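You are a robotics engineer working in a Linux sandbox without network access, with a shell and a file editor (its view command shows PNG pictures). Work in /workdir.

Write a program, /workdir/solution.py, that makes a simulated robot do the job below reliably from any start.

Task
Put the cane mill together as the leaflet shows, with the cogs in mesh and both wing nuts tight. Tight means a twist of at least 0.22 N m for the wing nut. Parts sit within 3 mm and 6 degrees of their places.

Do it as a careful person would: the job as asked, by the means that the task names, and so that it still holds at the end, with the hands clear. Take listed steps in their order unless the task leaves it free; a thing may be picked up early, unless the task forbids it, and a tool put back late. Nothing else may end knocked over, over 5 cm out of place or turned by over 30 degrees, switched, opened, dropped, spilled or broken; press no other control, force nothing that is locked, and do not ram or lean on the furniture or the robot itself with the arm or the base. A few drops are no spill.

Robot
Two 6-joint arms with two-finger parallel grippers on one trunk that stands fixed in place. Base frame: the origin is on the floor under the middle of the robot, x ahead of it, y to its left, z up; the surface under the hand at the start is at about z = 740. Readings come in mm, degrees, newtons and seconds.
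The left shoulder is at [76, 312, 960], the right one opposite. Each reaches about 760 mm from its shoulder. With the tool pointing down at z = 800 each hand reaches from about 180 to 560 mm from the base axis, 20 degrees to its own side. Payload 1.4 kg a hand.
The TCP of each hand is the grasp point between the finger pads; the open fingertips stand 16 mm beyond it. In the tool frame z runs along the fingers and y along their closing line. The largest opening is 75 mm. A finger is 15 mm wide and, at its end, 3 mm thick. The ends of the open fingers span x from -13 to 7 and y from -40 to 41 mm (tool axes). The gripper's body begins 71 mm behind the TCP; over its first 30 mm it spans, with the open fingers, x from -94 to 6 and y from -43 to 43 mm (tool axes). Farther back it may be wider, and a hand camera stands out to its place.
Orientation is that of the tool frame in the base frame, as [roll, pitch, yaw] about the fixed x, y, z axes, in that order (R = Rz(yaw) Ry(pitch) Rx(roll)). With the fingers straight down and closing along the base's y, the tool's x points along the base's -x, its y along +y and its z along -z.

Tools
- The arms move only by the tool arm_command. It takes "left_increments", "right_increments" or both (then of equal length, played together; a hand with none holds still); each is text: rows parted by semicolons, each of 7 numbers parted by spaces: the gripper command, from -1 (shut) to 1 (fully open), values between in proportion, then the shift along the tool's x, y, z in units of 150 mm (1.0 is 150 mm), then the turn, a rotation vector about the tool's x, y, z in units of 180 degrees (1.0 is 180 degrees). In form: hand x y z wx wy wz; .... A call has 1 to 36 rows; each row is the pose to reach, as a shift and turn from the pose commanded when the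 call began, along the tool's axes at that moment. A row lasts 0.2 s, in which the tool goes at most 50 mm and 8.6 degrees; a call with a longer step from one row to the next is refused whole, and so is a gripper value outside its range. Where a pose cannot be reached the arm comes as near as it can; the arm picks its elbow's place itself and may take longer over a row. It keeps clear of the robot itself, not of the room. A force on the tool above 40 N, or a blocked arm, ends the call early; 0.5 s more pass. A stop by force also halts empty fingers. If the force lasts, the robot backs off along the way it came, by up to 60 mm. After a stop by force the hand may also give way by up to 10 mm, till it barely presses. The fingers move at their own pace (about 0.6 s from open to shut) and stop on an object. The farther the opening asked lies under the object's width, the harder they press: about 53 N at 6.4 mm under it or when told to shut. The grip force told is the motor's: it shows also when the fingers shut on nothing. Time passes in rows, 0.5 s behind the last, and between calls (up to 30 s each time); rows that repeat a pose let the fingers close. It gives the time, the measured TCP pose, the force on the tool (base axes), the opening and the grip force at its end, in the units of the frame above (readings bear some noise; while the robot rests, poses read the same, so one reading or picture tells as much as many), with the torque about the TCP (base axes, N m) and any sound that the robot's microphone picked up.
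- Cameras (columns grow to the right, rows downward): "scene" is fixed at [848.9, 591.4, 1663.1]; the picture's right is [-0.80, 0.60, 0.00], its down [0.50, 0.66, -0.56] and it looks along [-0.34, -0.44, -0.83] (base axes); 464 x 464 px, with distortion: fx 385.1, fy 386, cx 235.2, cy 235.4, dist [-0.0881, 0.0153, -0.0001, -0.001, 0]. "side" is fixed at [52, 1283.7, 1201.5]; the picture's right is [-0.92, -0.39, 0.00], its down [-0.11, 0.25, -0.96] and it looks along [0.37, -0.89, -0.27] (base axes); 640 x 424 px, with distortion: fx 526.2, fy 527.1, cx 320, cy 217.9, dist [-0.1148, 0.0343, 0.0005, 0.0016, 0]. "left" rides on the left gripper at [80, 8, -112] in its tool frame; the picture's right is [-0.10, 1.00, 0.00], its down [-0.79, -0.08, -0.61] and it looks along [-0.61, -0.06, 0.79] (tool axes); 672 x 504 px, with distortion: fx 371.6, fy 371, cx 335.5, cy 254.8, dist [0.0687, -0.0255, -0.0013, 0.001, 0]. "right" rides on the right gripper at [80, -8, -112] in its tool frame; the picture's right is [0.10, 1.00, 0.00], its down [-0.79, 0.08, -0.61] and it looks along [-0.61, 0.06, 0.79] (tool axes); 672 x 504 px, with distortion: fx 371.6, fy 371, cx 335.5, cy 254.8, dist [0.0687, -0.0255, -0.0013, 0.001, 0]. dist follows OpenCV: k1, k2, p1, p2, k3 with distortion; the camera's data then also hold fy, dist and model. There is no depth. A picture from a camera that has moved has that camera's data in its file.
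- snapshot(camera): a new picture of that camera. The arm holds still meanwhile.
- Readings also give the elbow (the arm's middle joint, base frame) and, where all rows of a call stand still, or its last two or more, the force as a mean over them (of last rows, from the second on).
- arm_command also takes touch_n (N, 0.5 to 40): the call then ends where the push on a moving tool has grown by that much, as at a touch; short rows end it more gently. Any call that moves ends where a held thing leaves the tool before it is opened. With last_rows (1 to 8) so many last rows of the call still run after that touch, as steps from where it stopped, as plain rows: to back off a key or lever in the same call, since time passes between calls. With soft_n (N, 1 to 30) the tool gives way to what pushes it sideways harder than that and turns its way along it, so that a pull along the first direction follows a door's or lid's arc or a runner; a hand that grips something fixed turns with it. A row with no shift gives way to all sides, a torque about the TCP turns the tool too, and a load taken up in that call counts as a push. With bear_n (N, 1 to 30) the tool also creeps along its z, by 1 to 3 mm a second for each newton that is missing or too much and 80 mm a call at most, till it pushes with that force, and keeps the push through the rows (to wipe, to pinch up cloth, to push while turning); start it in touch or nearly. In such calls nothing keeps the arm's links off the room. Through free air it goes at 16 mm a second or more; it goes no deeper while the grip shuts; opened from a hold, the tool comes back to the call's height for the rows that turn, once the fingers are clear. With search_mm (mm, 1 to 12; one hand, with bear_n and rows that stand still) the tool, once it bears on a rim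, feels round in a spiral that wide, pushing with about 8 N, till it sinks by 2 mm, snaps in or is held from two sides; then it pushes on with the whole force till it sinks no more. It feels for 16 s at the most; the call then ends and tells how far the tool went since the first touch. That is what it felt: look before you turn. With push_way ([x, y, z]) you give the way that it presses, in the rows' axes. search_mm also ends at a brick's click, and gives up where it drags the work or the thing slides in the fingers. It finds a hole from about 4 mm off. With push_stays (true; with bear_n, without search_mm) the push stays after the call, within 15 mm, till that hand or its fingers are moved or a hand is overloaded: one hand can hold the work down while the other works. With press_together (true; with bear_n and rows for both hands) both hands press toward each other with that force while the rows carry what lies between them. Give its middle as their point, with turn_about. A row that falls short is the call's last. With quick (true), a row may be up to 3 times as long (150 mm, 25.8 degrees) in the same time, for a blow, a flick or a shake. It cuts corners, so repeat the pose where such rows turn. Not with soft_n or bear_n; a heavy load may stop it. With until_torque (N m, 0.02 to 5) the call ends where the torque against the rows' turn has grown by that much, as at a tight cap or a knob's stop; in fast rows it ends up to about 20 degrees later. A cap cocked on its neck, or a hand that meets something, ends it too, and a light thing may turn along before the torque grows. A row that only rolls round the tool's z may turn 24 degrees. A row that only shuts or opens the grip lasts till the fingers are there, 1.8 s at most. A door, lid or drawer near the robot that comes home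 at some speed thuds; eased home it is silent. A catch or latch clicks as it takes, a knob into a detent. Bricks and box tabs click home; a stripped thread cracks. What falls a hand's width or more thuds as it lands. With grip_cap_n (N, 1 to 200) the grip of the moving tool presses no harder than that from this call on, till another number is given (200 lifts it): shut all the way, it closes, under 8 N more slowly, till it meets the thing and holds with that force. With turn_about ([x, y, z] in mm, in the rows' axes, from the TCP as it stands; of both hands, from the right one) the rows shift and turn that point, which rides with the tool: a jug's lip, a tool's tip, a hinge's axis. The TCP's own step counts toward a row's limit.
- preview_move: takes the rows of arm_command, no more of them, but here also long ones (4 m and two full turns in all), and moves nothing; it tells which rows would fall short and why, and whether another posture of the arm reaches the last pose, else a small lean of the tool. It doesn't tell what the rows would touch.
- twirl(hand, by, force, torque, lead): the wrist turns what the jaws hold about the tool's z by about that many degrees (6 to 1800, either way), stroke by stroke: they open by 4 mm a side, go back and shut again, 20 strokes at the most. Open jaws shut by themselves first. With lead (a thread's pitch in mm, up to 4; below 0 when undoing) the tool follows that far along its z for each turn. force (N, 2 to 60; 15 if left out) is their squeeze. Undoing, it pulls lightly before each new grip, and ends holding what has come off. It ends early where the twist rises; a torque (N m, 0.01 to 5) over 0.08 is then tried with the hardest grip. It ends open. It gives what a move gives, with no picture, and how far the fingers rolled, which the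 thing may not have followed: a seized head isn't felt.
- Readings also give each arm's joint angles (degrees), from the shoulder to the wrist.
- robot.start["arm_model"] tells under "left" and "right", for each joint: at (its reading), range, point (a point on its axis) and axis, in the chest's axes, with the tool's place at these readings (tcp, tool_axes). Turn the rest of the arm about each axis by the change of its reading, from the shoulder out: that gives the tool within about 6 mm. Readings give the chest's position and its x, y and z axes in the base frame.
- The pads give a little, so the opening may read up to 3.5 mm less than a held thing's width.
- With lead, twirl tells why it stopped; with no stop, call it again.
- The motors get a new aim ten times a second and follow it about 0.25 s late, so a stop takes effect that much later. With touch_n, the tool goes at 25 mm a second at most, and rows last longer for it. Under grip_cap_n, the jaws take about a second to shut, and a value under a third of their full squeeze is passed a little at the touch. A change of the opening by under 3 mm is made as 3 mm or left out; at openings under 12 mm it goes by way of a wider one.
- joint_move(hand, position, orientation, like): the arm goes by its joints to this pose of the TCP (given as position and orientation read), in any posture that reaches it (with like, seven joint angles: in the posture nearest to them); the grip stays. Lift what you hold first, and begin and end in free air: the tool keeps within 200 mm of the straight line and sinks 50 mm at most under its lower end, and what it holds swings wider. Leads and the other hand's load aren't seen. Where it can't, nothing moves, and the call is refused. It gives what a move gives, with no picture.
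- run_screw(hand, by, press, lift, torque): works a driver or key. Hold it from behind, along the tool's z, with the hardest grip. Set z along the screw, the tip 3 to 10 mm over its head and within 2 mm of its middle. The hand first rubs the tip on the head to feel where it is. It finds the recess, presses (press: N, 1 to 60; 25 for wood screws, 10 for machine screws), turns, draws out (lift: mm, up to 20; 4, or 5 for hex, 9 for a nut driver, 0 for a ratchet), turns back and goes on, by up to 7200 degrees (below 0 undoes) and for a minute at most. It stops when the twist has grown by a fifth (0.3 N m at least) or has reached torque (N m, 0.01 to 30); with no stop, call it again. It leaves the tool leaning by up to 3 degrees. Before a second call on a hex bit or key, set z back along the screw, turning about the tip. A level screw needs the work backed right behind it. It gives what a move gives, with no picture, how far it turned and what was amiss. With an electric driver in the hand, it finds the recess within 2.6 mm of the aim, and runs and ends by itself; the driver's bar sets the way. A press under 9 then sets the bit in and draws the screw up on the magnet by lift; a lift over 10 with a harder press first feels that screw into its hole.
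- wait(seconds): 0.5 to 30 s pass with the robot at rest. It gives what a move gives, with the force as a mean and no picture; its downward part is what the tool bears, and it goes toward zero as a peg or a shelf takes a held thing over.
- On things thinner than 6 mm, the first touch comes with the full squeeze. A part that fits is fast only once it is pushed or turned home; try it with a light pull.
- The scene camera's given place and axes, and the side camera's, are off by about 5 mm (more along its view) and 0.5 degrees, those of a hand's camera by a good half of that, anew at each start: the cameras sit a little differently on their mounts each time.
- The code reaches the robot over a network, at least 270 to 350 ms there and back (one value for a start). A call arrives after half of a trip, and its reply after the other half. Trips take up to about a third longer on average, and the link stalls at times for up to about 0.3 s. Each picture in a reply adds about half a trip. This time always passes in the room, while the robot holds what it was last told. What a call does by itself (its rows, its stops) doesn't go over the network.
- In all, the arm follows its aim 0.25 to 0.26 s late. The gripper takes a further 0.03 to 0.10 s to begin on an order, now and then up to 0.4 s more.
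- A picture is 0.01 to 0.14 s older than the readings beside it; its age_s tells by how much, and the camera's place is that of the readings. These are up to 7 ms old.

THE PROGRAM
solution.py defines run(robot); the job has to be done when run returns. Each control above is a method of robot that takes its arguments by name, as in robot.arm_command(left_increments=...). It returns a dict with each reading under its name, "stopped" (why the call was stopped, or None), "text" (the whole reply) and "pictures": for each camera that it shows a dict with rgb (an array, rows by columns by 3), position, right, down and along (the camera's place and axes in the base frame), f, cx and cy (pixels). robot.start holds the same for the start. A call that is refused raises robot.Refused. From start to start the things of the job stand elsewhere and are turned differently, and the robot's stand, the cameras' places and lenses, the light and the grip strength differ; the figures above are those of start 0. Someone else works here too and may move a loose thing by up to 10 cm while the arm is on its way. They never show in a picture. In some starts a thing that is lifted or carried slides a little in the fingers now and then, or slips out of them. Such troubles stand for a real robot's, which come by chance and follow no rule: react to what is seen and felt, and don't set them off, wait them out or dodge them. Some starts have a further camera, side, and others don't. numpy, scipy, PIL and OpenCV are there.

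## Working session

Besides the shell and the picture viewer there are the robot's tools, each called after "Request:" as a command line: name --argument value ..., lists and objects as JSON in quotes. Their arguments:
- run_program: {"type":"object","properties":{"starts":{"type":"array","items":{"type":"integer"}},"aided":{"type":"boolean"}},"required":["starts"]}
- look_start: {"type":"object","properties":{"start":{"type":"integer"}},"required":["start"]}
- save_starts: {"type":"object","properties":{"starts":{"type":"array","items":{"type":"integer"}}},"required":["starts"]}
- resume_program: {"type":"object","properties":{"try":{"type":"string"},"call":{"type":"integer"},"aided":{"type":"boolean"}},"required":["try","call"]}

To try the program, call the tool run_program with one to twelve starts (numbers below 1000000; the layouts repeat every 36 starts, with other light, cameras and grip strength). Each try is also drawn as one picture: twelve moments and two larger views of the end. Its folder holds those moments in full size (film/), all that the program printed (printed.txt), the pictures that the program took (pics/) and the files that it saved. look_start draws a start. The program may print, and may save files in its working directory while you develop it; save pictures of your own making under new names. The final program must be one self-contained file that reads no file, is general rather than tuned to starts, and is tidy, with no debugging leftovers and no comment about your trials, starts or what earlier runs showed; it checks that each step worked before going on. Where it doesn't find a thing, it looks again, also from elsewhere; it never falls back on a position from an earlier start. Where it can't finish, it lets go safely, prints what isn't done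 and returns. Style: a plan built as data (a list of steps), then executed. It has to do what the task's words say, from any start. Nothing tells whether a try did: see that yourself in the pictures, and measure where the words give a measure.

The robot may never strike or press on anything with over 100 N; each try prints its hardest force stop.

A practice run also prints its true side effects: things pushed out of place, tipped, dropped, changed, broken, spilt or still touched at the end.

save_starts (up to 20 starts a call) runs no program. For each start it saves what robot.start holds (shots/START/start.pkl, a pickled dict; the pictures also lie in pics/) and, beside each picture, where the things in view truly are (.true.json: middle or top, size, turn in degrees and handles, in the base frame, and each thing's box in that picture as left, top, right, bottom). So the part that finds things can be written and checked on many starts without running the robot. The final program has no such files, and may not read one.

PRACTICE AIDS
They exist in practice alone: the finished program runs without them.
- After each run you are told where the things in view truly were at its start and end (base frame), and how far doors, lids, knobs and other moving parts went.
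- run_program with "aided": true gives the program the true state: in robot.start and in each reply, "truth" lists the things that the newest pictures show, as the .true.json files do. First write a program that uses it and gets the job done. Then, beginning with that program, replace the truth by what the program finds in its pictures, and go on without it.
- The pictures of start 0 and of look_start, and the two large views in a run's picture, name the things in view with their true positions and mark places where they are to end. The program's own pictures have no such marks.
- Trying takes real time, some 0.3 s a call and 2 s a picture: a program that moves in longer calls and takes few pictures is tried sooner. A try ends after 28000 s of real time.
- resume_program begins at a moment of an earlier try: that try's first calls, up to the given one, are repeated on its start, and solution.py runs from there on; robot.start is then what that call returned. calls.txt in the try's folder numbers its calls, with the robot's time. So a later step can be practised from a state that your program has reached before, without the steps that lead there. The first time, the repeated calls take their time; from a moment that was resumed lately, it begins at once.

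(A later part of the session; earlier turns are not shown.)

```bash
cd /workdir; cat src/d_vision.py src/e_fit.py src/g_find.py
```

```text
# ---------------------------------------------------------------------------------- pictures

def sample(image, uv):
    """The image's values at the places uv (any shape that ends in 2)."""
    flat = np.asarray(uv, np.float32).reshape(-1, 2)
    width = 1024
    grid = np.resize(flat, (len(flat) // width + 1, width, 2))
    values = cv2.remap(image, grid, None, cv2.INTER_LINEAR, borderMode=cv2.BORDER_REPLICATE)
    return values.reshape(-1, *image.shape[2:])[:len(flat)].reshape(uv.shape[:-1] + image.shape[2:])


class View:
    """A picture, its lens and the pose of its camera (x right, y down, z along)."""

    def __init__(self, picture):
        self.rgb = np.asarray(picture["rgb"])
        self.focal = vec(picture["f"], picture.get("fy", picture["f"]))
        self.centre = vec(picture["cx"], picture["cy"])
        self.dist = np.array(picture.get("dist", np.zeros(5)), float)
        u, _, v = np.linalg.svd(np.array([picture["right"], picture["down"], picture["along"]], float).T)
        self.pose = Pose(picture["position"], u @ v)
        self.size = vec(*self.rgb.shape[1::-1])
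        self.screens, self.table_tint = [], None

    @property
    @functools.lru_cache(3)
    def light(self):
        return cv2.GaussianBlur(self.rgb.astype(np.float32) ** 2 / 255, (0, 0), 0.6)

    def project(self, points):
        """Pixels and depths of points."""
        local = (points - self.pose.p) @ self.pose.R
        depth = local[..., 2]
        x, y = np.moveaxis(np.clip(local[..., :2] / np.maximum(depth, 1)[..., None], -1.3, 1.3), -1, 0)
        k1, k2, p1, p2, k3 = self.dist
        r2 = x * x + y * y
        gain = 1 + r2 * (k1 + r2 * (k2 + r2 * k3))
        uv = np.stack([x * gain + 2 * p1 * x * y + p2 * (r2 + 2 * x * x),
                       y * gain + p1 * (r2 + 2 * y * y) + 2 * p2 * x * y], -1)
        return uv * self.focal + self.centre, depth

    def rays(self, uv):
        """Unit directions through pixels."""
        lens = np.array([[self.focal[0], 0, self.centre[0]], [0, self.focal[1], self.centre[1]], [0, 0, 1]])
        flat = cv2.undistortPoints(np.asarray(uv, float).reshape(-1, 1, 2), lens, self.dist)[:, 0]
        rays = np.c_[flat, np.ones(len(flat))] @ self.pose.R.T
        return rays / np.linalg.norm(rays, axis=1, keepdims=True)

    def on_level(self, uv, z):
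        rays = self.rays(uv)
        return self.pose.p + rays * ((z - self.pose.p[2]) / np.minimum(rays[:, 2], -1e-3))[:, None]

    def frames(self, points, margin=4):
        uv, depth = self.project(points)
        return (depth > 20) & (uv > margin).all(-1) & (uv < self.size - 1 - margin).all(-1)

    def shows(self, points, things=()):
        """Which points are in the picture and hidden neither by the things nor by a hand."""
        seen = self.frames(points)
        covers = [(thing.model, thing.pose, -0.25) for thing in things]
        for model, pose, grown in covers + [(m, self.pose @ p, g) for m, p, g in self.screens]:
            if seen.any():
                back = pose.inv()
                seen[seen] = ~model.hides(back(self.pose.p), back(points[seen]), grown)
        return seen

    def across(self, points, tangents):
        """Pixels of edge points, the edges' normals in the picture and the foreshortening."""
        uv, depth = self.project(points)
        along = self.project(points + 0.1 * tangents)[0] - uv
        length = np.maximum(np.linalg.norm(along, axis=-1, keepdims=True), 1e-9)
        return uv, along[..., ::-1] / length * (1, -1), length[..., 0] * depth * 10 / self.focal[0]

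    def edge_profiles(self, uv, normals, reach):
        """The strength of an edge at each half pixel within reach of the places uv."""
        offsets = np.arange(-reach - 1, reach + 1.01, 0.5)
        sideways = normals[:, ::-1] * (1, -1)
        grid = (uv[:, None, None] + offsets[:, None, None] * normals[:, None, None]
                + vec(-2, -1, 0, 1, 2)[:, None] * sideways[:, None, None])
        lines = sample(self.light, grid).mean(2)
        slope = (lines[:, 4:] - lines[:, :-4]) * 0.25 + (lines[:, 3:-1] - lines[:, 1:-3]) * 0.5
        colour = slope - slope.mean(2, keepdims=True)
        tone = np.sqrt(255 * lines.mean((1, 2)) + 64)[:, None]
        gain = 765 / (tone * np.sqrt(tone + 6))
        return offsets[2:-2], gain * np.sqrt((slope ** 2).mean(2) + 4 * (colour ** 2).mean(2))

    @functools.lru_cache(6)
    def edge_layers(self):
        """For six directions of the normal, how surely (up to 255) each pixel lies on an edge."""
        tone = np.sqrt(255 * cv2.blur(self.light.mean(2), (5, 5)) + 64)
        slopes = np.array([cv2.Sobel(self.light, -1, *order, ksize=3, scale=1 / 8) for order in ((1, 0), (0, 1))])
        slopes = 2 * slopes - slopes.mean(3, keepdims=True)
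        slopes *= (765 / (tone * np.sqrt(tone + 6)))[..., None]
        xx, xy, yy = ((slopes[i] * slopes[j]).mean(2) for i, j in ((0, 0), (0, 1), (1, 1)))
        layers = []
        for c, s in [rot_z(30 * k)[:2, 0].tolist() for k in range(6)]:
            across = c * c * xx + 2 * c * s * xy + s * s * yy
            layers.append(np.uint8(255 * (across / (xx + yy + 1e-3)) ** 2 * saturate(np.sqrt(np.abs(across)))))
        return layers

    @functools.lru_cache(8)
    def edge_maps(self, blur):
        """The same for an edge within blur pixels."""
        square = np.ones((2 * (blur // 2) + 1,) * 2, np.uint8)
        return np.array([cv2.GaussianBlur(cv2.dilate(layer, square), (0, 0), 0.5 * blur) for layer in self.edge_layers()])

    @functools.lru_cache(3)
    def tints(self):
        """Each pixel's redness, blueness and brightness, as logarithms against the bare table."""
        red, green, blue = cv2.split(0.5 * cv2.log(self.light + 0.25))
        tints = np.dstack([red - green, blue - green, green])
        if self.table_tint is None:
            spots = np.array(list(itertools.product(range(280, 840, 12), range(-560, 560, 12), [TABLE])), float)
            table = sample(tints, self.project(spots[self.shows(spots)])[0])
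            table = table[(np.abs(table[:, :2] - (0.08, -0.12)) < (0.16, 0.25)).all(1)]
            self.table_tint = np.median(table, axis=0) if len(table) > 20 else np.float32([0.08, -0.12, 2])
        return tints - self.table_tint

    @functools.lru_cache(6)
    def likeness(self, kind):
        """From 0 to 1, how much each pixel has the colour of this kind of thing."""
        inside = [np.minimum(tint - low, high - tint) / soft
                  for tint, (low, high), soft in zip(cv2.split(self.tints()), COLOURS[kind], (0.08, 0.08, 0.25))]
        return np.clip(0.5 + np.min(inside, 0), 0, 1) * (self.bores() if kind == "wing nut" else 1)

    def bores(self):
        """From 0 to 1, how surely each pixel is near a dark spot with bright pixels all round it."""
        tone, line = self.tints()[..., 2], np.ones((1, 23), np.uint8)
        slant = np.eye(17, dtype=np.uint8)
        closed = [cv2.morphologyEx(tone, cv2.MORPH_CLOSE, np.ascontiguousarray(element))
                  for element in (line, line.T, slant, slant[::-1])]
        depth = cv2.GaussianBlur(np.min(closed, 0) - tone, (0, 0), 1.0)
        return cv2.dilate(np.clip((depth - 0.35) / 0.4, 0, 1), cv2.getStructuringElement(cv2.MORPH_ELLIPSE, (15, 15)))


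class Thing:
    """A part or fixture: its kind, its model and where it is believed to be."""

    def __init__(self, kind, pose, model=None):
        self.kind, self.pose, self.model = kind, pose, model or MODELS[kind]
        self.seat = None        # once it is built in, the pose that it should have
        self.haunts = []        # while it is carried, the poses that it comes from and goes to


def visible_edges(view, thing, scene):
    """The thing's edge points that the view shows, with tangents and weights, in its own frame."""
    points, tangents, weights = thing.model.edges(thing.pose.inv()(view.pose.p))
    keep = weights > 0
    others = [other for other in scene if other is not thing]
    keep[keep] = view.shows(thing.pose(points[keep]), [thing] + others)
    return points[keep], tangents[keep], weights[keep]


def visible_faces(view, thing, scene):
    """Points of the thing's body that the view shows, in its own frame."""
    points = thing.model.paint
    return points[view.shows(thing.pose(points), [other for other in scene if other is not thing])]


def saturate(strength):
    return strength ** 2 / (strength ** 2 + 4.0 ** 2)


def match_edges(view, points, tangents, reach):
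    """For model edge points, the likeliest picture edge: normals, offsets and confidences."""
    uv, normals, length = view.across(points, tangents)
    offsets, strength = view.edge_profiles(uv, normals, np.ceil(reach * 2 + 1))
    before, here, after = strength[:, :-2], strength[:, 1:-1], strength[:, 2:]
    peak = (here >= before) & (here > after)
    places = offsets[1:-1] + 0.25 * np.clip((before - after) / np.minimum(before - 2 * here + after, -1e-6), -1, 1)
    merit = peak * saturate(here) * here ** 0.25 * np.exp(-0.5 * (places / reach) ** 2)
    best = np.arange(len(uv)), merit.argmax(1)
    return uv, normals, places[best], peak[best] * saturate(here[best]) * np.minimum(1, 1.5 * length)


def edge_slopes(view, points, normals):
    """How many pixels each edge point moves across its edge per mm along the base's axes."""
    uv = view.project(points)[0]
    return np.stack([np.einsum("ij,ij->i", view.project(points + 0.05 * axis)[0] - uv, normals)
                     for axis in np.eye(3)], 1) / 0.05


def step_slopes(slopes, points, pivot):
    """The same for a step (shift, turn) of a pose at the pivot."""
    return np.c_[slopes, np.cross(points - pivot, slopes) * np.pi / 180]


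# ----------------------------------------------------------------------------------- fitting

def loose(*sigmas, axes=np.eye(3)):
    """The spread of a pose: how far it may shift along, and turn about, each of the axes."""
    return (np.kron(np.eye(2), axes) * sigmas)[:, np.flatnonzero(sigmas)]


def fit(views, things, scene, spreads, reaches, rider=None):
    """Moves the views and things that have a spread until the things' edges meet the pictures'.

    The rider is a thing in the hand of the first view: it moves along with that.
    Returns how much the pictures told about each of them, as an information matrix of its step.
    """
    starts = {owner: owner.pose for owner in spreads}
    columns = {owner: slice(6 * k, 6 * k + 6) for k, owner in enumerate(spreads)}
    basis = block_diag(*spreads.values())
    if rider:
        shifts, turns = np.split(basis[columns[views[0]]], 2)
        swings = np.cross(np.radians(turns), rider.pose.p - views[0].pose.p, axis=0)
        basis[columns[rider]] += np.vstack([shifts + swings, turns])
    amounts, edges = np.zeros(basis.shape[1]), {}
    for count, reach in enumerate(reaches):
        told, pull = np.zeros((len(basis), len(basis))), np.zeros(len(basis))
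        for view, thing in itertools.product(views, things):
            if count % 3 == 0:
                edges[view, thing] = visible_edges(view, thing, scene)
            points, tangents, weights = edges[view, thing]
            if len(points) < 4:
                continue
            points = thing.pose(points)
            _, normals, offsets, trust = match_edges(view, points, tangents @ thing.pose.R.T, reach)
            slopes, rates = edge_slopes(view, points, normals), np.zeros((len(points), len(basis)))
            for owner, sense in ((thing, 1), (view, -1)):
                if owner in spreads:
                    rates[:, columns[owner]] = sense * step_slopes(slopes, points, owner.pose.p)
            weights = weights * trust / (1 + (offsets / (0.6 * reach)) ** 2) ** 2 / 0.8 ** 2
            told += rates.T @ (rates * weights[:, None])
            pull += rates.T @ (weights * offsets)
        amounts += np.linalg.solve(basis.T @ told @ basis + np.eye(len(amounts)), basis.T @ pull - amounts)
        for owner in spreads:
            owner.pose = starts[owner].nudged((basis @ amounts)[columns[owner]])
    return {owner: told[part, part] for owner, part in columns.items()}


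def edge_support(views, thing, scene):
    """The share of the thing's visible edges that the pictures confirm, and how many there are."""
    met = total = 0.0
    for view in views:
        points, tangents, weights = visible_edges(view, thing, scene)
        if len(points):
            _, _, offsets, trust = match_edges(view, thing.pose(points), tangents @ thing.pose.R.T, 1.0)
            met += weights @ (trust * np.exp(-0.5 * (offsets / 0.8) ** 2))
            total += weights.sum()
    return met / (total + 3), total


def stepped_pixels(view, thing, points, steps):
    """Where points of the thing come to lie in the picture after each of the small steps."""
    points = thing.pose(points)
    pixels = view.project(points)[0]
    return [np.clip(pixels[:, k] + 0.5 + steps @ step_slopes(
        edge_slopes(view, points, np.eye(2)[[k] * len(points)]), points, thing.pose.p).T,
        0, view.size[k] - 1).astype(int) for k in (1, 0)]


def step_scores(views, thing, scene, steps, blur):
    """For each step of the thing, how well the pictures show its edges and its colour."""
    edges, colours, edge_count, colour_count = np.zeros(len(steps)), np.zeros(len(steps)), 3.0, 3.0
    for view in views:
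        points, tangents, weights = visible_edges(view, thing, scene)
        if len(points) < 4:
            continue
        some = slice(None, None, len(points) // 120 + 1)
        points, tangents, weights = points[some], tangents[some], weights[some] * some.step
        normals = view.across(thing.pose(points), tangents @ thing.pose.R.T)[1]
        layers = np.round(np.arctan2(normals[:, 1], normals[:, 0]) * 6 / np.pi).astype(int) % 6
        edges += view.edge_maps(blur)[(layers, *stepped_pixels(view, thing, points, steps))] @ weights
        edge_count += weights.sum()
        points = visible_faces(view, thing, scene)
        if len(points):
            colours += view.likeness(thing.kind)[tuple(stepped_pixels(view, thing, points, steps))].sum(1)
            colour_count += len(points)
    return edges / 255 / edge_count + 0.5 * colours / colour_count


def search(views, thing, scene, scope, blurs):
    """Tries many poses within the scope, more narrowly each round; returns the best score."""
    dice = np.random.default_rng(0)
    count = 60 * scope.shape[1] ** 2
    for blur in blurs:
        steps = np.vstack([np.zeros(6), dice.uniform(-1, 1, (count, scope.shape[1])) @ scope.T])
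        scores = step_scores(views, thing, scene, steps * (blur / blurs[0]) ** 1.3, blur)
        thing.pose = thing.pose.nudged(steps[scores.argmax()] * (blur / blurs[0]) ** 1.3)
    return scores.max()


# ------------------------------------------------------------------------ finding the things

LONG = 55.0                     # a body of a greater radius shows its direction by its colour alone
GROUNDS = ("bed", "rack", "beam")
DEPTHS = (0, -5, 5, -11, 11)    # how much farther from a hand's camera a thing may be than it is thought


def ground(scene, points):
    """The height of what a thing would rest on at each of these places."""
    heights = np.full(len(points), TABLE)
    for thing in scene:
        if thing.kind in GROUNDS:
            top = thing.pose(thing.model.body.corners)[:, 2].max()
            over = thing.model.body.gaps(thing.pose.inv()(points * (1, 1, 0) + (top - 5) * UP)) < 0
            heights[over] = np.maximum(heights[over], top)
    return heights


def colour_peaks(views, kind, stance, scene):
    """Poses in this stance, likeliest first, at which the views show the kind's colour and outline."""
    body = MODELS[kind].body
    middle = stance(body.middle)
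    level, spacing = (middle[2], 3.0) if body.radius < 200 else (10.0, 6.0)
    grid = np.stack(np.meshgrid(np.arange(200, 960, spacing), np.arange(-700, 700, spacing), [level], indexing="ij"), -1)
    grid[..., 2] += ground(scene, grid.reshape(-1, 3)).reshape(grid.shape[:3])
    votes, counts = np.zeros((2, grid.size // 3), np.float32)
    for view in views:
        seen = view.shows(grid.reshape(-1, 3), scene)
        votes[seen] += sample(view.likeness(kind), view.project(grid.reshape(-1, 3)[seen])[0]) - 0.3
        counts += seen
    votes = (votes / (counts + 0.3)).reshape(grid.shape[:2])
    steps = np.arange(-int(body.radius / spacing) - 7, int(body.radius / spacing) + 8) * spacing
    patch = np.stack(np.meshgrid(steps + middle[0], steps + middle[1], [level], indexing="ij"), -1).reshape(-1, 3)
    yaws = np.arange(0, 180, 4 if body.radius > 200 else 8 if body.radius > LONG else 180)
    turned, matches = [stance.turned_about(middle, rot_z(yaw)) for yaw in yaws], []
    for pose in turned:
        gaps = body.gaps(pose.inv()(patch)).reshape(len(steps), -1)
        inside, round_about = gaps < 1, (gaps > 7) & (gaps < 20)
        stencil = inside / inside.sum() - 0.4 * round_about / round_about.sum()
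        matches.append(cv2.filter2D(votes, -1, stencil, borderType=cv2.BORDER_CONSTANT))
    best, which = np.max(matches, 0), np.argmax(matches, 0)
    peaks = np.argwhere((best > 0.08) & (best == cv2.dilate(best, np.ones((7, 7), np.uint8))))
    return [turned[which[i, j]].shifted(grid[i, j, 0] - (*middle[:2], level))
            for i, j in sorted(peaks, key=lambda peak: -best[tuple(peak)])]


def confirmation(view, thing, scene):
    """How well the view confirms the thing by its edges, less what it lacks of its colour."""
    support, count = edge_support([view], thing, scene)
    points = thing.pose(visible_faces(view, thing, scene))
    colour = sample(view.likeness(thing.kind), view.project(points)[0]).sum() / (len(points) + 1) if len(points) else 0.0
    return support * min(1.0, count / 25) + 0.4 * min(0.0, colour - 0.6)


def overlap(view, thing, scene):
    """From 0 to 1, how exactly the thing's outline holds a patch of its colour that no other thing explains."""
    eye, steps = view.pose.p, np.linspace(-1.3, 1.3, 40) * thing.model.radius
    rays = thing.pose(thing.model.middle) - eye + np.array([(x, y, 0) for x in steps for y in steps]) @ view.pose.R.T
    back, beyond = thing.pose.inv(), eye + 1.6 * rays
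    inside = thing.model.hides(back(eye), back(beyond), 0)
    rivals = [other for other in scene if other.kind not in GROUNDS or COLOURS[other.kind] == COLOURS[thing.kind]]
    counts = view.shows(eye + 0.92 * rays, scene) & view.frames(beyond)
    for rival in rivals:
        counts &= ~rival.model.hides(rival.pose.inv()(eye), rival.pose.inv()(beyond), 1.0)
    colour = sample(view.likeness(thing.kind), view.project(beyond)[0])
    return colour[inside & counts].sum() / max(np.maximum(colour, inside)[counts].sum(), 0.3 * inside.sum(), 1)


def clash(thing, scene):
    """The share of the thing's body that lies within other things."""
    points = thing.pose(thing.model.paint)
    return np.any([other.model.gaps(other.pose.inv()(points)) < -1 for other in scene], 0).mean()


def pin_down(view, thing, scene, shift, swing, depths=(0,)):
    """Fits a resting thing that is within so many mm and degrees; returns how well the view confirms it.

    It may also be farther from the camera, by about one of the depths.
    """
    pixels = shift * view.focal[0] / norm(thing.pose(thing.model.middle) - view.pose.p)
    blurs = [blur for blur in (10, 6, 4, 2) if blur < max(0.4 * pixels, 5)]
    start, middle, count, tries = thing.pose, thing.pose(thing.model.body.middle), int(swing / 16) + 1, []
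    for spin in swing * (2 * spread(count) - 1):
        thing.pose = start.turned_about(middle, rot_z(spin))
        tries.append((search([view], thing, scene, loose(shift, shift, 0, 0, 0, swing / count), blurs), thing.pose))
    best, sight, tries = max(tries, key=lambda found: found[0])[1], middle - view.pose.p, []
    for farther in depths:
        thing.pose = best.shifted(farther * sight / norm(sight))
        fit([view], [thing], scene, {thing: loose(3, 3, 1.5 + 0.2 * max(depths), 0.3, 0.3, 0.3 * swing / count)},
            (3, 2, 2, 1.5, 1, 1))
        tries.append((confirmation(view, thing, scene) - 0.002 * abs(farther), thing.pose))
    support, thing.pose = max(tries, key=lambda found: found[0])
    return support


def detect(views, kind, stance, scene, count):
    """Up to so many things of this kind that rest in this stance and are not in the scene yet."""
    found, body = [], MODELS[kind].body
    period = PERIODS.get(kind, 0) if abs(stance.R[2, 2]) > 0.99 else 360
    spins = (0, 180) if body.radius > LONG and period == 360 else (0,)
    for pose in colour_peaks(views, kind, stance, scene)[:2 * count + 4]:
        others, middle = scene + found, pose(body.middle)
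        if any(other.model.gaps(other.pose.inv()([middle]))[0] < 5 for other in others):
            continue
        ranked = sorted(views, key=lambda view: -visibility(view, Thing(kind, pose), others))[:1 + len(spins)]
        tries = [[Thing(kind, pose.turned_about(middle, rot_z(spin))) for _ in ranked] for spin in spins]
        for things in tries:
            for view, thing in zip(ranked, things):
                thing.support = pin_down(view, thing, others, min(4 + body.radius / 3, 20),
                                         12 if body.radius > LONG else period / 2)
        things = max(tries, key=lambda things: sum(thing.support for thing in things))
        best = max(things, key=lambda thing: thing.support - 0.12 * things.index(thing))
        best.support -= clash(best, others)
        if best.support > 0.33:
            found.append(best)
        if sum(thing.support > 0.55 for thing in found) == count:
            break
    return sorted(found, key=lambda thing: -thing.support)[:count]


def visibility(view, thing, scene):
    """How well the view shows the thing: all of it matters more than nearness."""
    share = len(visible_faces(view, thing, scene)) / len(thing.model.paint)
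    return share ** 3 * view.frames(thing.pose(thing.model.corners)).mean() ** 2 / norm(thing.pose.p - view.pose.p) ** 2
```

```bash
cd /workdir; cat src/f_arm.py
```

```text
# ------------------------------------------------------------------------------------ an arm
# A posture is the six angles that move, counted so that both arms share one chain of links.

LINKS = np.array([[(0, 0, 0), (0, 0, 1)], [(20, 0, 0), (0, 1, 0)], [(0, 0, 264), (0, 1, 0)],
                  [(-60, 0, 245), (0, 1, 0)], [(0, 0, 73.9), (1, 0, 0)], [(0, 0, 0), (0, 0, 1)]])
FLANGE = vec(44, 0, 166.4)
LOWEST, HIGHEST = vec(-100, -80, 32, -83, -83, -113), vec(100, 112, 168, 83, 83, 113)
STIFFNESS = np.radians([80, 80, 80, 10, 10, 10])            # N m per degree
FRICTION = vec(0.3, 1.18, 0.8, 0.64, 0.64, 0.6)             # degrees that a joint trails its command
SHOULDER, WRIST_JOINTS = vec(0, 1, 0, 0, 0, 0), vec(0, 0, 0, 1, 1, 1)
# A dying shake of the wrist, which leaves its joints where they are told to be in spite of friction.
SHAKE = np.outer([1, -0.92, 0.85, -0.77, 0.69, -0.62, 0.54, -0.39, 0], [0, 0, 0, 2.5, 1.85, 1.85])
BACKLASH = 0.11                                             # degrees that the first joint lags behind its reading
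PLAY = vec(0.07, 0.05, 0.05, 0.08, 0.1, 0.1)                # degrees that no calibration explains
# An arm's errors: joint offsets, sag per N m, shift of the shoulder, shift and turn of the hand.
USUAL_ERRORS = vec(*[0] * 6, 0, 0.1, 0.1, 0.3, 0.3, 0, *[0] * 9)
ERROR_SIZES = vec(*[2.0] * 6, 0.01, 0.06, 0.06, 0.2, 0.2, 0.1, 2, 2, 2, 1.2, 1.2, 1.5, 0.2, 0.2, 0.2)


def chain(posture):
    """The joints' places and axes and the tool's pose, counted from the shoulder."""
    place, R, places, axes = np.zeros(3), np.eye(3), [], []
    for angle, (link, axis) in zip(posture, LINKS):
        place = place + R @ link
        places.append(place)
        axes.append(R @ axis)
        R = R @ turn(axis * angle)
    return np.array(places), np.array(axes), Pose(place + R @ FLANGE, R)


def unchain(pose):
    """The posture that puts the tool at this pose; the elbow stays straight if it is too far."""
    wrist = pose.p - pose.R @ FLANGE
    swing = np.degrees(np.arctan2(wrist[1], wrist[0]))
    R = rot_z(-swing) @ pose.R
    lean, dip = np.degrees([np.arcsin(np.clip(-R[1, 2], -1, 1)), np.arctan2(R[0, 2], R[2, 2]) % (2 * np.pi)])
    roll = Pose(R=rot_x(-lean) @ rot_y(-dip) @ R).yaw
    out, _, up = vec(norm(wrist[:2]), 0, wrist[2]) - LINKS[1, 0] - rot_y(dip) @ LINKS[4, 0]
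    upper, lower = norm(LINKS[2, 0]), norm(LINKS[3, 0])
    bend = np.arccos(np.clip((out ** 2 + up ** 2 - upper ** 2 - lower ** 2) / (2 * upper * lower), -1, 1))
    shoulder = np.degrees(np.arctan2(out, up) - np.arctan2(lower * np.sin(bend), upper + lower * np.cos(bend)))
    elbow = np.degrees(bend - np.arctan2(*LINKS[3, 0, ::2]))
    return vec(swing, shoulder, elbow, dip - shoulder - elbow, lean, roll)


def lever_rates(places, axes, point):
    """The point's shift per radian of each joint, which is also its torque per newton."""
    return np.cross(axes, point - places).T


def own_weight(posture):
    """The torques that the arm's weight puts on its joints."""
    places, axes, tool = chain(posture)
    torques = np.zeros(6)
    for point, weight, joints in ((places[2], 10, 2), (places[3], 8, 3), (tool((-40, 0, -115)), 12, 6)):
        levers = point - places[:joints]
        torques[:joints] -= weight * (axes[:joints, 0] * levers[:, 1] - axes[:joints, 1] * levers[:, 0]) / 1000
    return torques


@functools.lru_cache(8000)
def aimed(heading, pitch, bank=0):
    """The tool's axes with the fingers leaning by pitch toward the heading; without bank, they close level."""
    return rot_z(heading) @ rot_x(bank) @ rot_y(-pitch) @ np.diag([-1.0, 1, -1])


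def eased(count):
    return 0.5 - 0.5 * np.cos(np.pi * np.arange(1, count + 1) / count)


class Trouble(Exception):
    """Something did not go as planned."""


class Lost(Trouble):
    """A thing is not where it was believed to be."""

    def __init__(self, thing, how):
        super().__init__(f"the {thing.kind} {how}")
        self.thing = thing


class Push(NamedTuple):
    """A force (N, base axes) at a point in the tool's frame, and a twist (N m) about the vertical."""
    force: np.ndarray = np.zeros(3)
    point: np.ndarray = np.zeros(3)
    twist: float = 0.0


class Arm:
    """One arm: where its hand truly is, and commands that make up for its soft, sticky joints."""

    def __init__(self, robot, name):
        self.robot, self.name, self.side = robot, name, 1 if name == "left" else -1
        self.shoulder = np.round(robot.start["chest position"]) + vec(60, 300 * self.side, 0)
        self.errors, self.fix = USUAL_ERRORS.copy(), Pose()
        self.bias, self.band, self.ways = vec(0, -0.2, -0.1, -0.1, 0, 0), FRICTION.copy(), np.zeros(6)
        self.opening, self.strain, self.swing = 75.0, np.zeros(6), 0.0
        self.held, self.grasp, self.span, self.watching = None, None, 0.0, False
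        self.read(robot.start)
        self.sent = self.posture.copy()
        self.first_picture = robot.start["pictures"][name]
        self.mount = chain(self.posture)[2].shifted(self.shoulder).inv() @ View(self.first_picture).pose

    def read(self, reply):
        R = Rotation.from_euler("xyz", reply[self.name + "_orientation"], degrees=True).as_matrix()
        self.posture = unchain(Pose(reply[self.name + "_position"] - self.shoulder, R))
        self.width, self.reply = reply[self.name + "_width"], reply
        self.swing = np.clip(self.swing, self.posture[0] - BACKLASH, self.posture[0] + BACKLASH)

    def check_load(self):
        if self.held and self.width < 0.6 * self.span:
            thing, self.held = self.held, None
            thing.pose = self.tool @ self.grasp
            raise Lost(thing, "has slipped out of the fingers")

    def tool_at(self, posture, errors=None):
        """The hand's true pose when the joints read this posture."""
        offsets, sag, shift, hand = np.split(self.errors if errors is None else errors, [6, 12, 15])
        tool = chain(posture + offsets + sag * own_weight(posture + offsets))[2]
        return tool.shifted(self.shoulder + shift) @ Pose().nudged(hand) @ self.fix

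    def posture_for(self, pose):
        offsets, sag, shift, hand = np.split(self.errors, [6, 12, 15])
        angles = unchain((pose @ (Pose().nudged(hand) @ self.fix).inv()).shifted(-self.shoulder - shift))
        return angles - offsets - sag * own_weight(angles - sag * own_weight(angles))

    @property
    def stand(self):
        """The posture, with the first joint where its backlash has left it."""
        return np.r_[self.swing, self.posture[1:]]

    @property
    def tool(self):
        return self.tool_at(self.stand)

    def room(self, pose):
        """How many degrees the joint nearest to its limit has left at this pose."""
        posture = self.posture_for(pose)
        return min((posture - LOWEST).min(), (HIGHEST - posture).min())

    def give(self, posture, push):
        """How many degrees the joints give under the held thing's weight and a push."""
        places, axes, tool = chain(posture)
        torques = push.force @ lever_rates(places, axes, tool(push.point)) / 1000 + push.twist * axes[:, 2]
        if self.held:
            middle = tool(self.grasp(self.held.model.middle))
            torques += WEIGHTS.get(self.held.kind, 0.0) * lever_rates(places, axes, middle)[2] / 1000
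        return torques / STIFFNESS

    def send(self, commands, opening=None, **options):
        """Plays postures as rows, adding rows where a step is too long. Returns why it stopped."""
        self.opening = self.opening if opening is None else opening
        rows, last = [], self.sent
        for command in commands:
            step = chain(command)[2].minus(chain(last)[2]) / (3 if options.get("quick") else 1)
            rows += list(np.linspace(last, command, 2 + int(max(norm(step[:3]) / 46, norm(step[3:]) / 8)))[1:])
            last = command
        for first in range(0, len(rows), 36):
            origin, lines = chain(self.sent)[2].inv(), []
            for row in rows[first:first + 36]:
                step = origin @ chain(row)[2]
                numbers = self.opening / 37.5 - 1, *step.p / 150, *turn_of(step.R) / 180
                lines.append(" ".join(f"{number:.6f}" for number in numbers))
            reply = self.robot.arm_command(**{self.name + "_increments": ";".join(lines)}, **options)
            self.read(reply)
            self.sent = rows[first:first + 36][-1]
            broken_off = reply["stopped"] or "bear_n" in options or "out of reach" in reply["text"]
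            if broken_off:
                self.get_in_step()
            self.check_load()
            if broken_off:
                return reply["stopped"] or "it fell short"
        return None

    def get_in_step(self):
        """Commands the pose in which the arm stands, after a call that has left its command unknown."""
        self.ways, self.strain = np.zeros(6), self.give(self.posture, Push())
        self.sent = np.clip(self.posture + self.bias + self.strain, LOWEST - 5, HIGHEST)
        pose = chain(self.sent)[2].shifted(self.shoulder)
        with contextlib.suppress(self.robot.Refused):
            self.read(self.robot.joint_move(
                hand=self.name, position=list(pose.p), like=self.reply[self.name + "_joint angles"],
                orientation=list(Rotation.from_matrix(pose.R).as_euler("xyz", degrees=True))))

    def leads(self, posture, ways):
        """How far the commands have to be ahead of joints that move these ways; load adds friction."""
        return self.bias + ways * self.band * (1 + 0.075 * (own_weight(posture)[1] - 8.5) * SHOULDER)

    def follow(self, postures, push=Push(), learn=True, rest=1, **options):
        """Goes through the postures, leading each joint by its friction and by the push."""
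        commands, last, moved = [], self.posture, np.zeros(6)
        lead = np.clip(self.sent - last - self.strain, self.leads(last, -1), self.leads(last, 1))
        fading = self.strain - self.give(last, push)
        for count, posture in enumerate(postures):
            self.strain = self.give(posture, push) + fading * max(0.0, 1 - (count + 1) / min(len(postures), 5))
            going = np.abs(posture - last) > 0.03
            ways = np.where(going, np.sign(posture - last), self.ways)
            lead = np.where(going, self.leads(posture, ways), lead)
            moved = np.where(ways == self.ways, moved, 0) + np.abs(posture - last) * going
            last, self.ways = np.where(going, posture, last), ways
            commands.append(last + lead + self.strain)
            if abs(posture[0] - postures[-1][0]) > 3 * BACKLASH:
                self.swing = posture[0]
        stopped = self.send(commands + commands[-1:] * rest, **options)
        if learn and not stopped:
            self.learn(moved > 1.0)
        return stopped

    def learn(self, moved):
        """Takes note of how far the joints that have just moved trail their commands."""
        surprise = self.sent - self.strain - self.posture - self.leads(self.posture, self.ways)
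        if (np.abs(surprise) > self.band + 1.5).any():
            return self.get_in_step()
        surprise = np.clip(surprise, -0.5, 0.5) * moved
        self.bias = np.clip(self.bias + 0.25 * surprise, -0.7 * FRICTION, 0.5 * FRICTION)
        self.band = np.clip(self.band + 0.2 * surprise * self.ways, 0.65 * FRICTION, 1.4 * FRICTION)

    def travel(self, corners, pace=1.0, **options):
        """Goes by the joints from corner to corner, slowing down at each."""
        postures, last = [], self.posture
        for corner in corners:
            poses = [chain(posture)[2] for posture in np.linspace(last, corner, 5)]
            steps = [b.minus(a) for a, b in zip(poses, poses[1:])]
            length = 4 * max(max(norm(step[:3]) / 42, norm(step[3:]) / 7.5) for step in steps)
            postures += [last + share * (corner - last) for share in eased(2 + int(1.5 * length / pace))]
            last = corner
        return self.follow(postures, **options)

    def line(self, start, goal, speed):
        """The postures of a straight move at about this many mm a second."""
        step = goal.minus(start)
        count = 1 + int(max(norm(step[:3]), 3 * norm(step[3:])) / (0.2 * speed) + 0.7)
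        return [self.posture_for(start.nudged(share * step)) for share in eased(count)]

    def slide(self, goal, speed=60.0, **options):
        return self.follow(self.line(self.tool_at(self.posture), goal, speed), **options)

    def arc(self, start, pivot, angle, pace):
        """The postures in which the hand goes round an upright axis at about so many degrees a second."""
        count = 2 + int(abs(angle) / (0.2 * pace))
        shares = (eased(count) + np.arange(1, count + 1) / count) / 2
        return [self.posture_for(start.turned_about(pivot, rot_z(share * angle))) for share in shares]

    def rates(self, point):
        """Per degree of each joint, the shift of a point in the tool's frame and the turn about the vertical."""
        places, axes, tool = chain(self.posture + self.errors[:6])
        return np.vstack([np.radians(lever_rates(places, axes, tool(point))), axes[:, 2]])

    def aim(self, point, goal, within, spin_within=None):
        """Turns the wrist alone until the shoulder alone would lower the tool's point to where it is in the goal pose.

        With spin_within, it also brings the tool's turn about the vertical to that of the goal.
        """
        extra, joints = np.zeros(6), [1, 3, 4] + [5] * bool(spin_within)
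        for count in range(4):
            rates, turns = self.rates(point), np.zeros(6)
            miss = np.r_[goal(point) - self.tool(point), goal.minus(self.tool)[5]]
            turns[joints] = np.linalg.solve(rates[:len(joints), joints], miss[:len(joints)])
            miss -= rates[:, 1] * miss[2] / rates[2, 1]
            if count == 3 or norm(miss[:2]) < within and abs(miss[3]) < (spin_within or np.inf):
                return norm(miss[:2])
            moving = WRIST_JOINTS * (np.abs(turns) > vec(0, 0, 0, 0.12 * within, 0.17 * within, 0.4 * (spin_within or 1)))
            wanted = self.posture + moving * np.clip(turns, -3, 3)
            self.send(wanted + self.bias + self.strain + moving * (extra + np.sign(turns) * SHAKE))
            extra += 0.5 * moving * np.clip(wanted - self.posture, -0.5, 0.5)
            self.ways = np.zeros(6)

    def sink(self, point, height, speed=12.0, free=False):
        """Takes the tool's point to this height by the shoulder alone; free says that it will touch nothing."""
        drop = height - self.tool(point)[2]
        angle = drop / self.rates(point)[2, 1]
        again, self.ways = (self.ways == np.sign(angle) * SHOULDER).all(), np.sign(angle) * SHOULDER
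        first = self.sent if again else self.posture + self.leads(self.posture, self.ways) + self.strain
        self.send([first + share * angle * SHOULDER for share in np.linspace(0, 1, 2 + int(abs(drop) / (0.2 * speed)))])
        self.learn(SHOULDER * free)

    def press(self, push):
        """Builds up this push where the hand stands."""
        more = self.give(self.posture, push) - self.strain
        self.strain = self.strain + more
        return self.send([self.sent + share * more for share in (0.25, 0.5, 0.75, 1, 1)])

    def slacken(self, opening=None):
        """Takes all force out of the command, so that no joint moves when the fingers let go."""
        self.ways, self.strain = np.zeros(6), self.give(self.posture, Push())
        return self.send([self.posture + self.bias + self.strain] * 3, opening=opening)

    def grip(self, opening, **options):
        return self.send([self.sent] * 3, opening=opening, **options)

    def snapshot(self):
        view = View(self.robot.snapshot(camera=self.name)["pictures"][self.name])
        view.pose = self.tool @ self.mount
        view.screens = [(hand_model(round(self.width)), self.mount.inv(), 1.5)]
        return view

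    def correct(self, view):
        """Takes the hand to be where its fitted view says."""
        self.fix = Pose()
        self.fix = self.tool.inv() @ view.pose @ self.mount.inv()

    def find_mount(self):
        """Fits the camera's place on the hand to the outline of the fingers in its first picture."""
        view, hand, found = View(self.first_picture), Thing("hand", Pose(), finger_outline(self.width)), []
        for shift in itertools.product((0, -4, 4), (0, -3, 3), (0, -7, 7)):
            view.pose = self.mount @ Pose(shift)
            fit([view], [hand], [], {view: loose(3, 3, 4, 0.1, 0.1, 0.1)}, (8, 6, 4, 3, 2, 1.5, 1, 1))
            found.append((edge_support([view], hand, [])[0] - 0.003 * norm(view.pose.p - self.mount.p), view.pose))
        self.mount = max(found, key=lambda pair: pair[0])[1]

    def balls(self, posture, opening, load=None):
        """Balls that cover the hand, what it holds (points in the tool's frame) and the forearm."""
        places, _, tool = chain(posture + self.errors[:6] + self.errors[6:12] * own_weight(posture))
        hand = hand_balls(2 * round(opening / 2), self.side)
        if load is not None:
            hand = np.vstack([hand, np.c_[load, np.zeros(len(load))]])
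        links = np.r_[np.linspace(places[2], places[3], 10), np.linspace(places[3], places[4], 4)]
        centres = np.vstack([self.tool_at(posture)(hand[:, :3]), links + self.shoulder])
        return centres, np.r_[hand[:, 3], np.full(len(links), 48)]

    def load(self):
        """Points that cover the held thing, in the tool's frame."""
        return self.grasp(self.held.model.skin(7)) if self.held else None

    def limbs(self, posture=None):
        """The hand, wrist and forearm as things that stand in the other arm's way and view."""
        posture = self.posture if posture is None else posture
        tool, (places, axes, _) = self.tool_at(posture), chain(posture + self.errors[:6])
        along = (places[3] - places[2]) / norm(places[3] - places[2])
        forearm = Pose(places[2] + self.shoulder, np.array([np.cross(axes[2], along), axes[2], along]).T)
        return [Thing("arm", tool, hand_model(round(self.width))), Thing("arm", tool, WRIST),
                Thing("arm", forearm, FOREARM)]

    def facing(self, point, distance, pitch, swing):
        """The pose in which the camera has the point in the part of its picture that the fingers leave free."""
        R = aimed(np.degrees(np.arctan2(*(point - self.shoulder)[1::-1])) + swing, pitch)
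        return Pose(point - R @ self.mount((0, -0.36 * distance, distance)), R)
```

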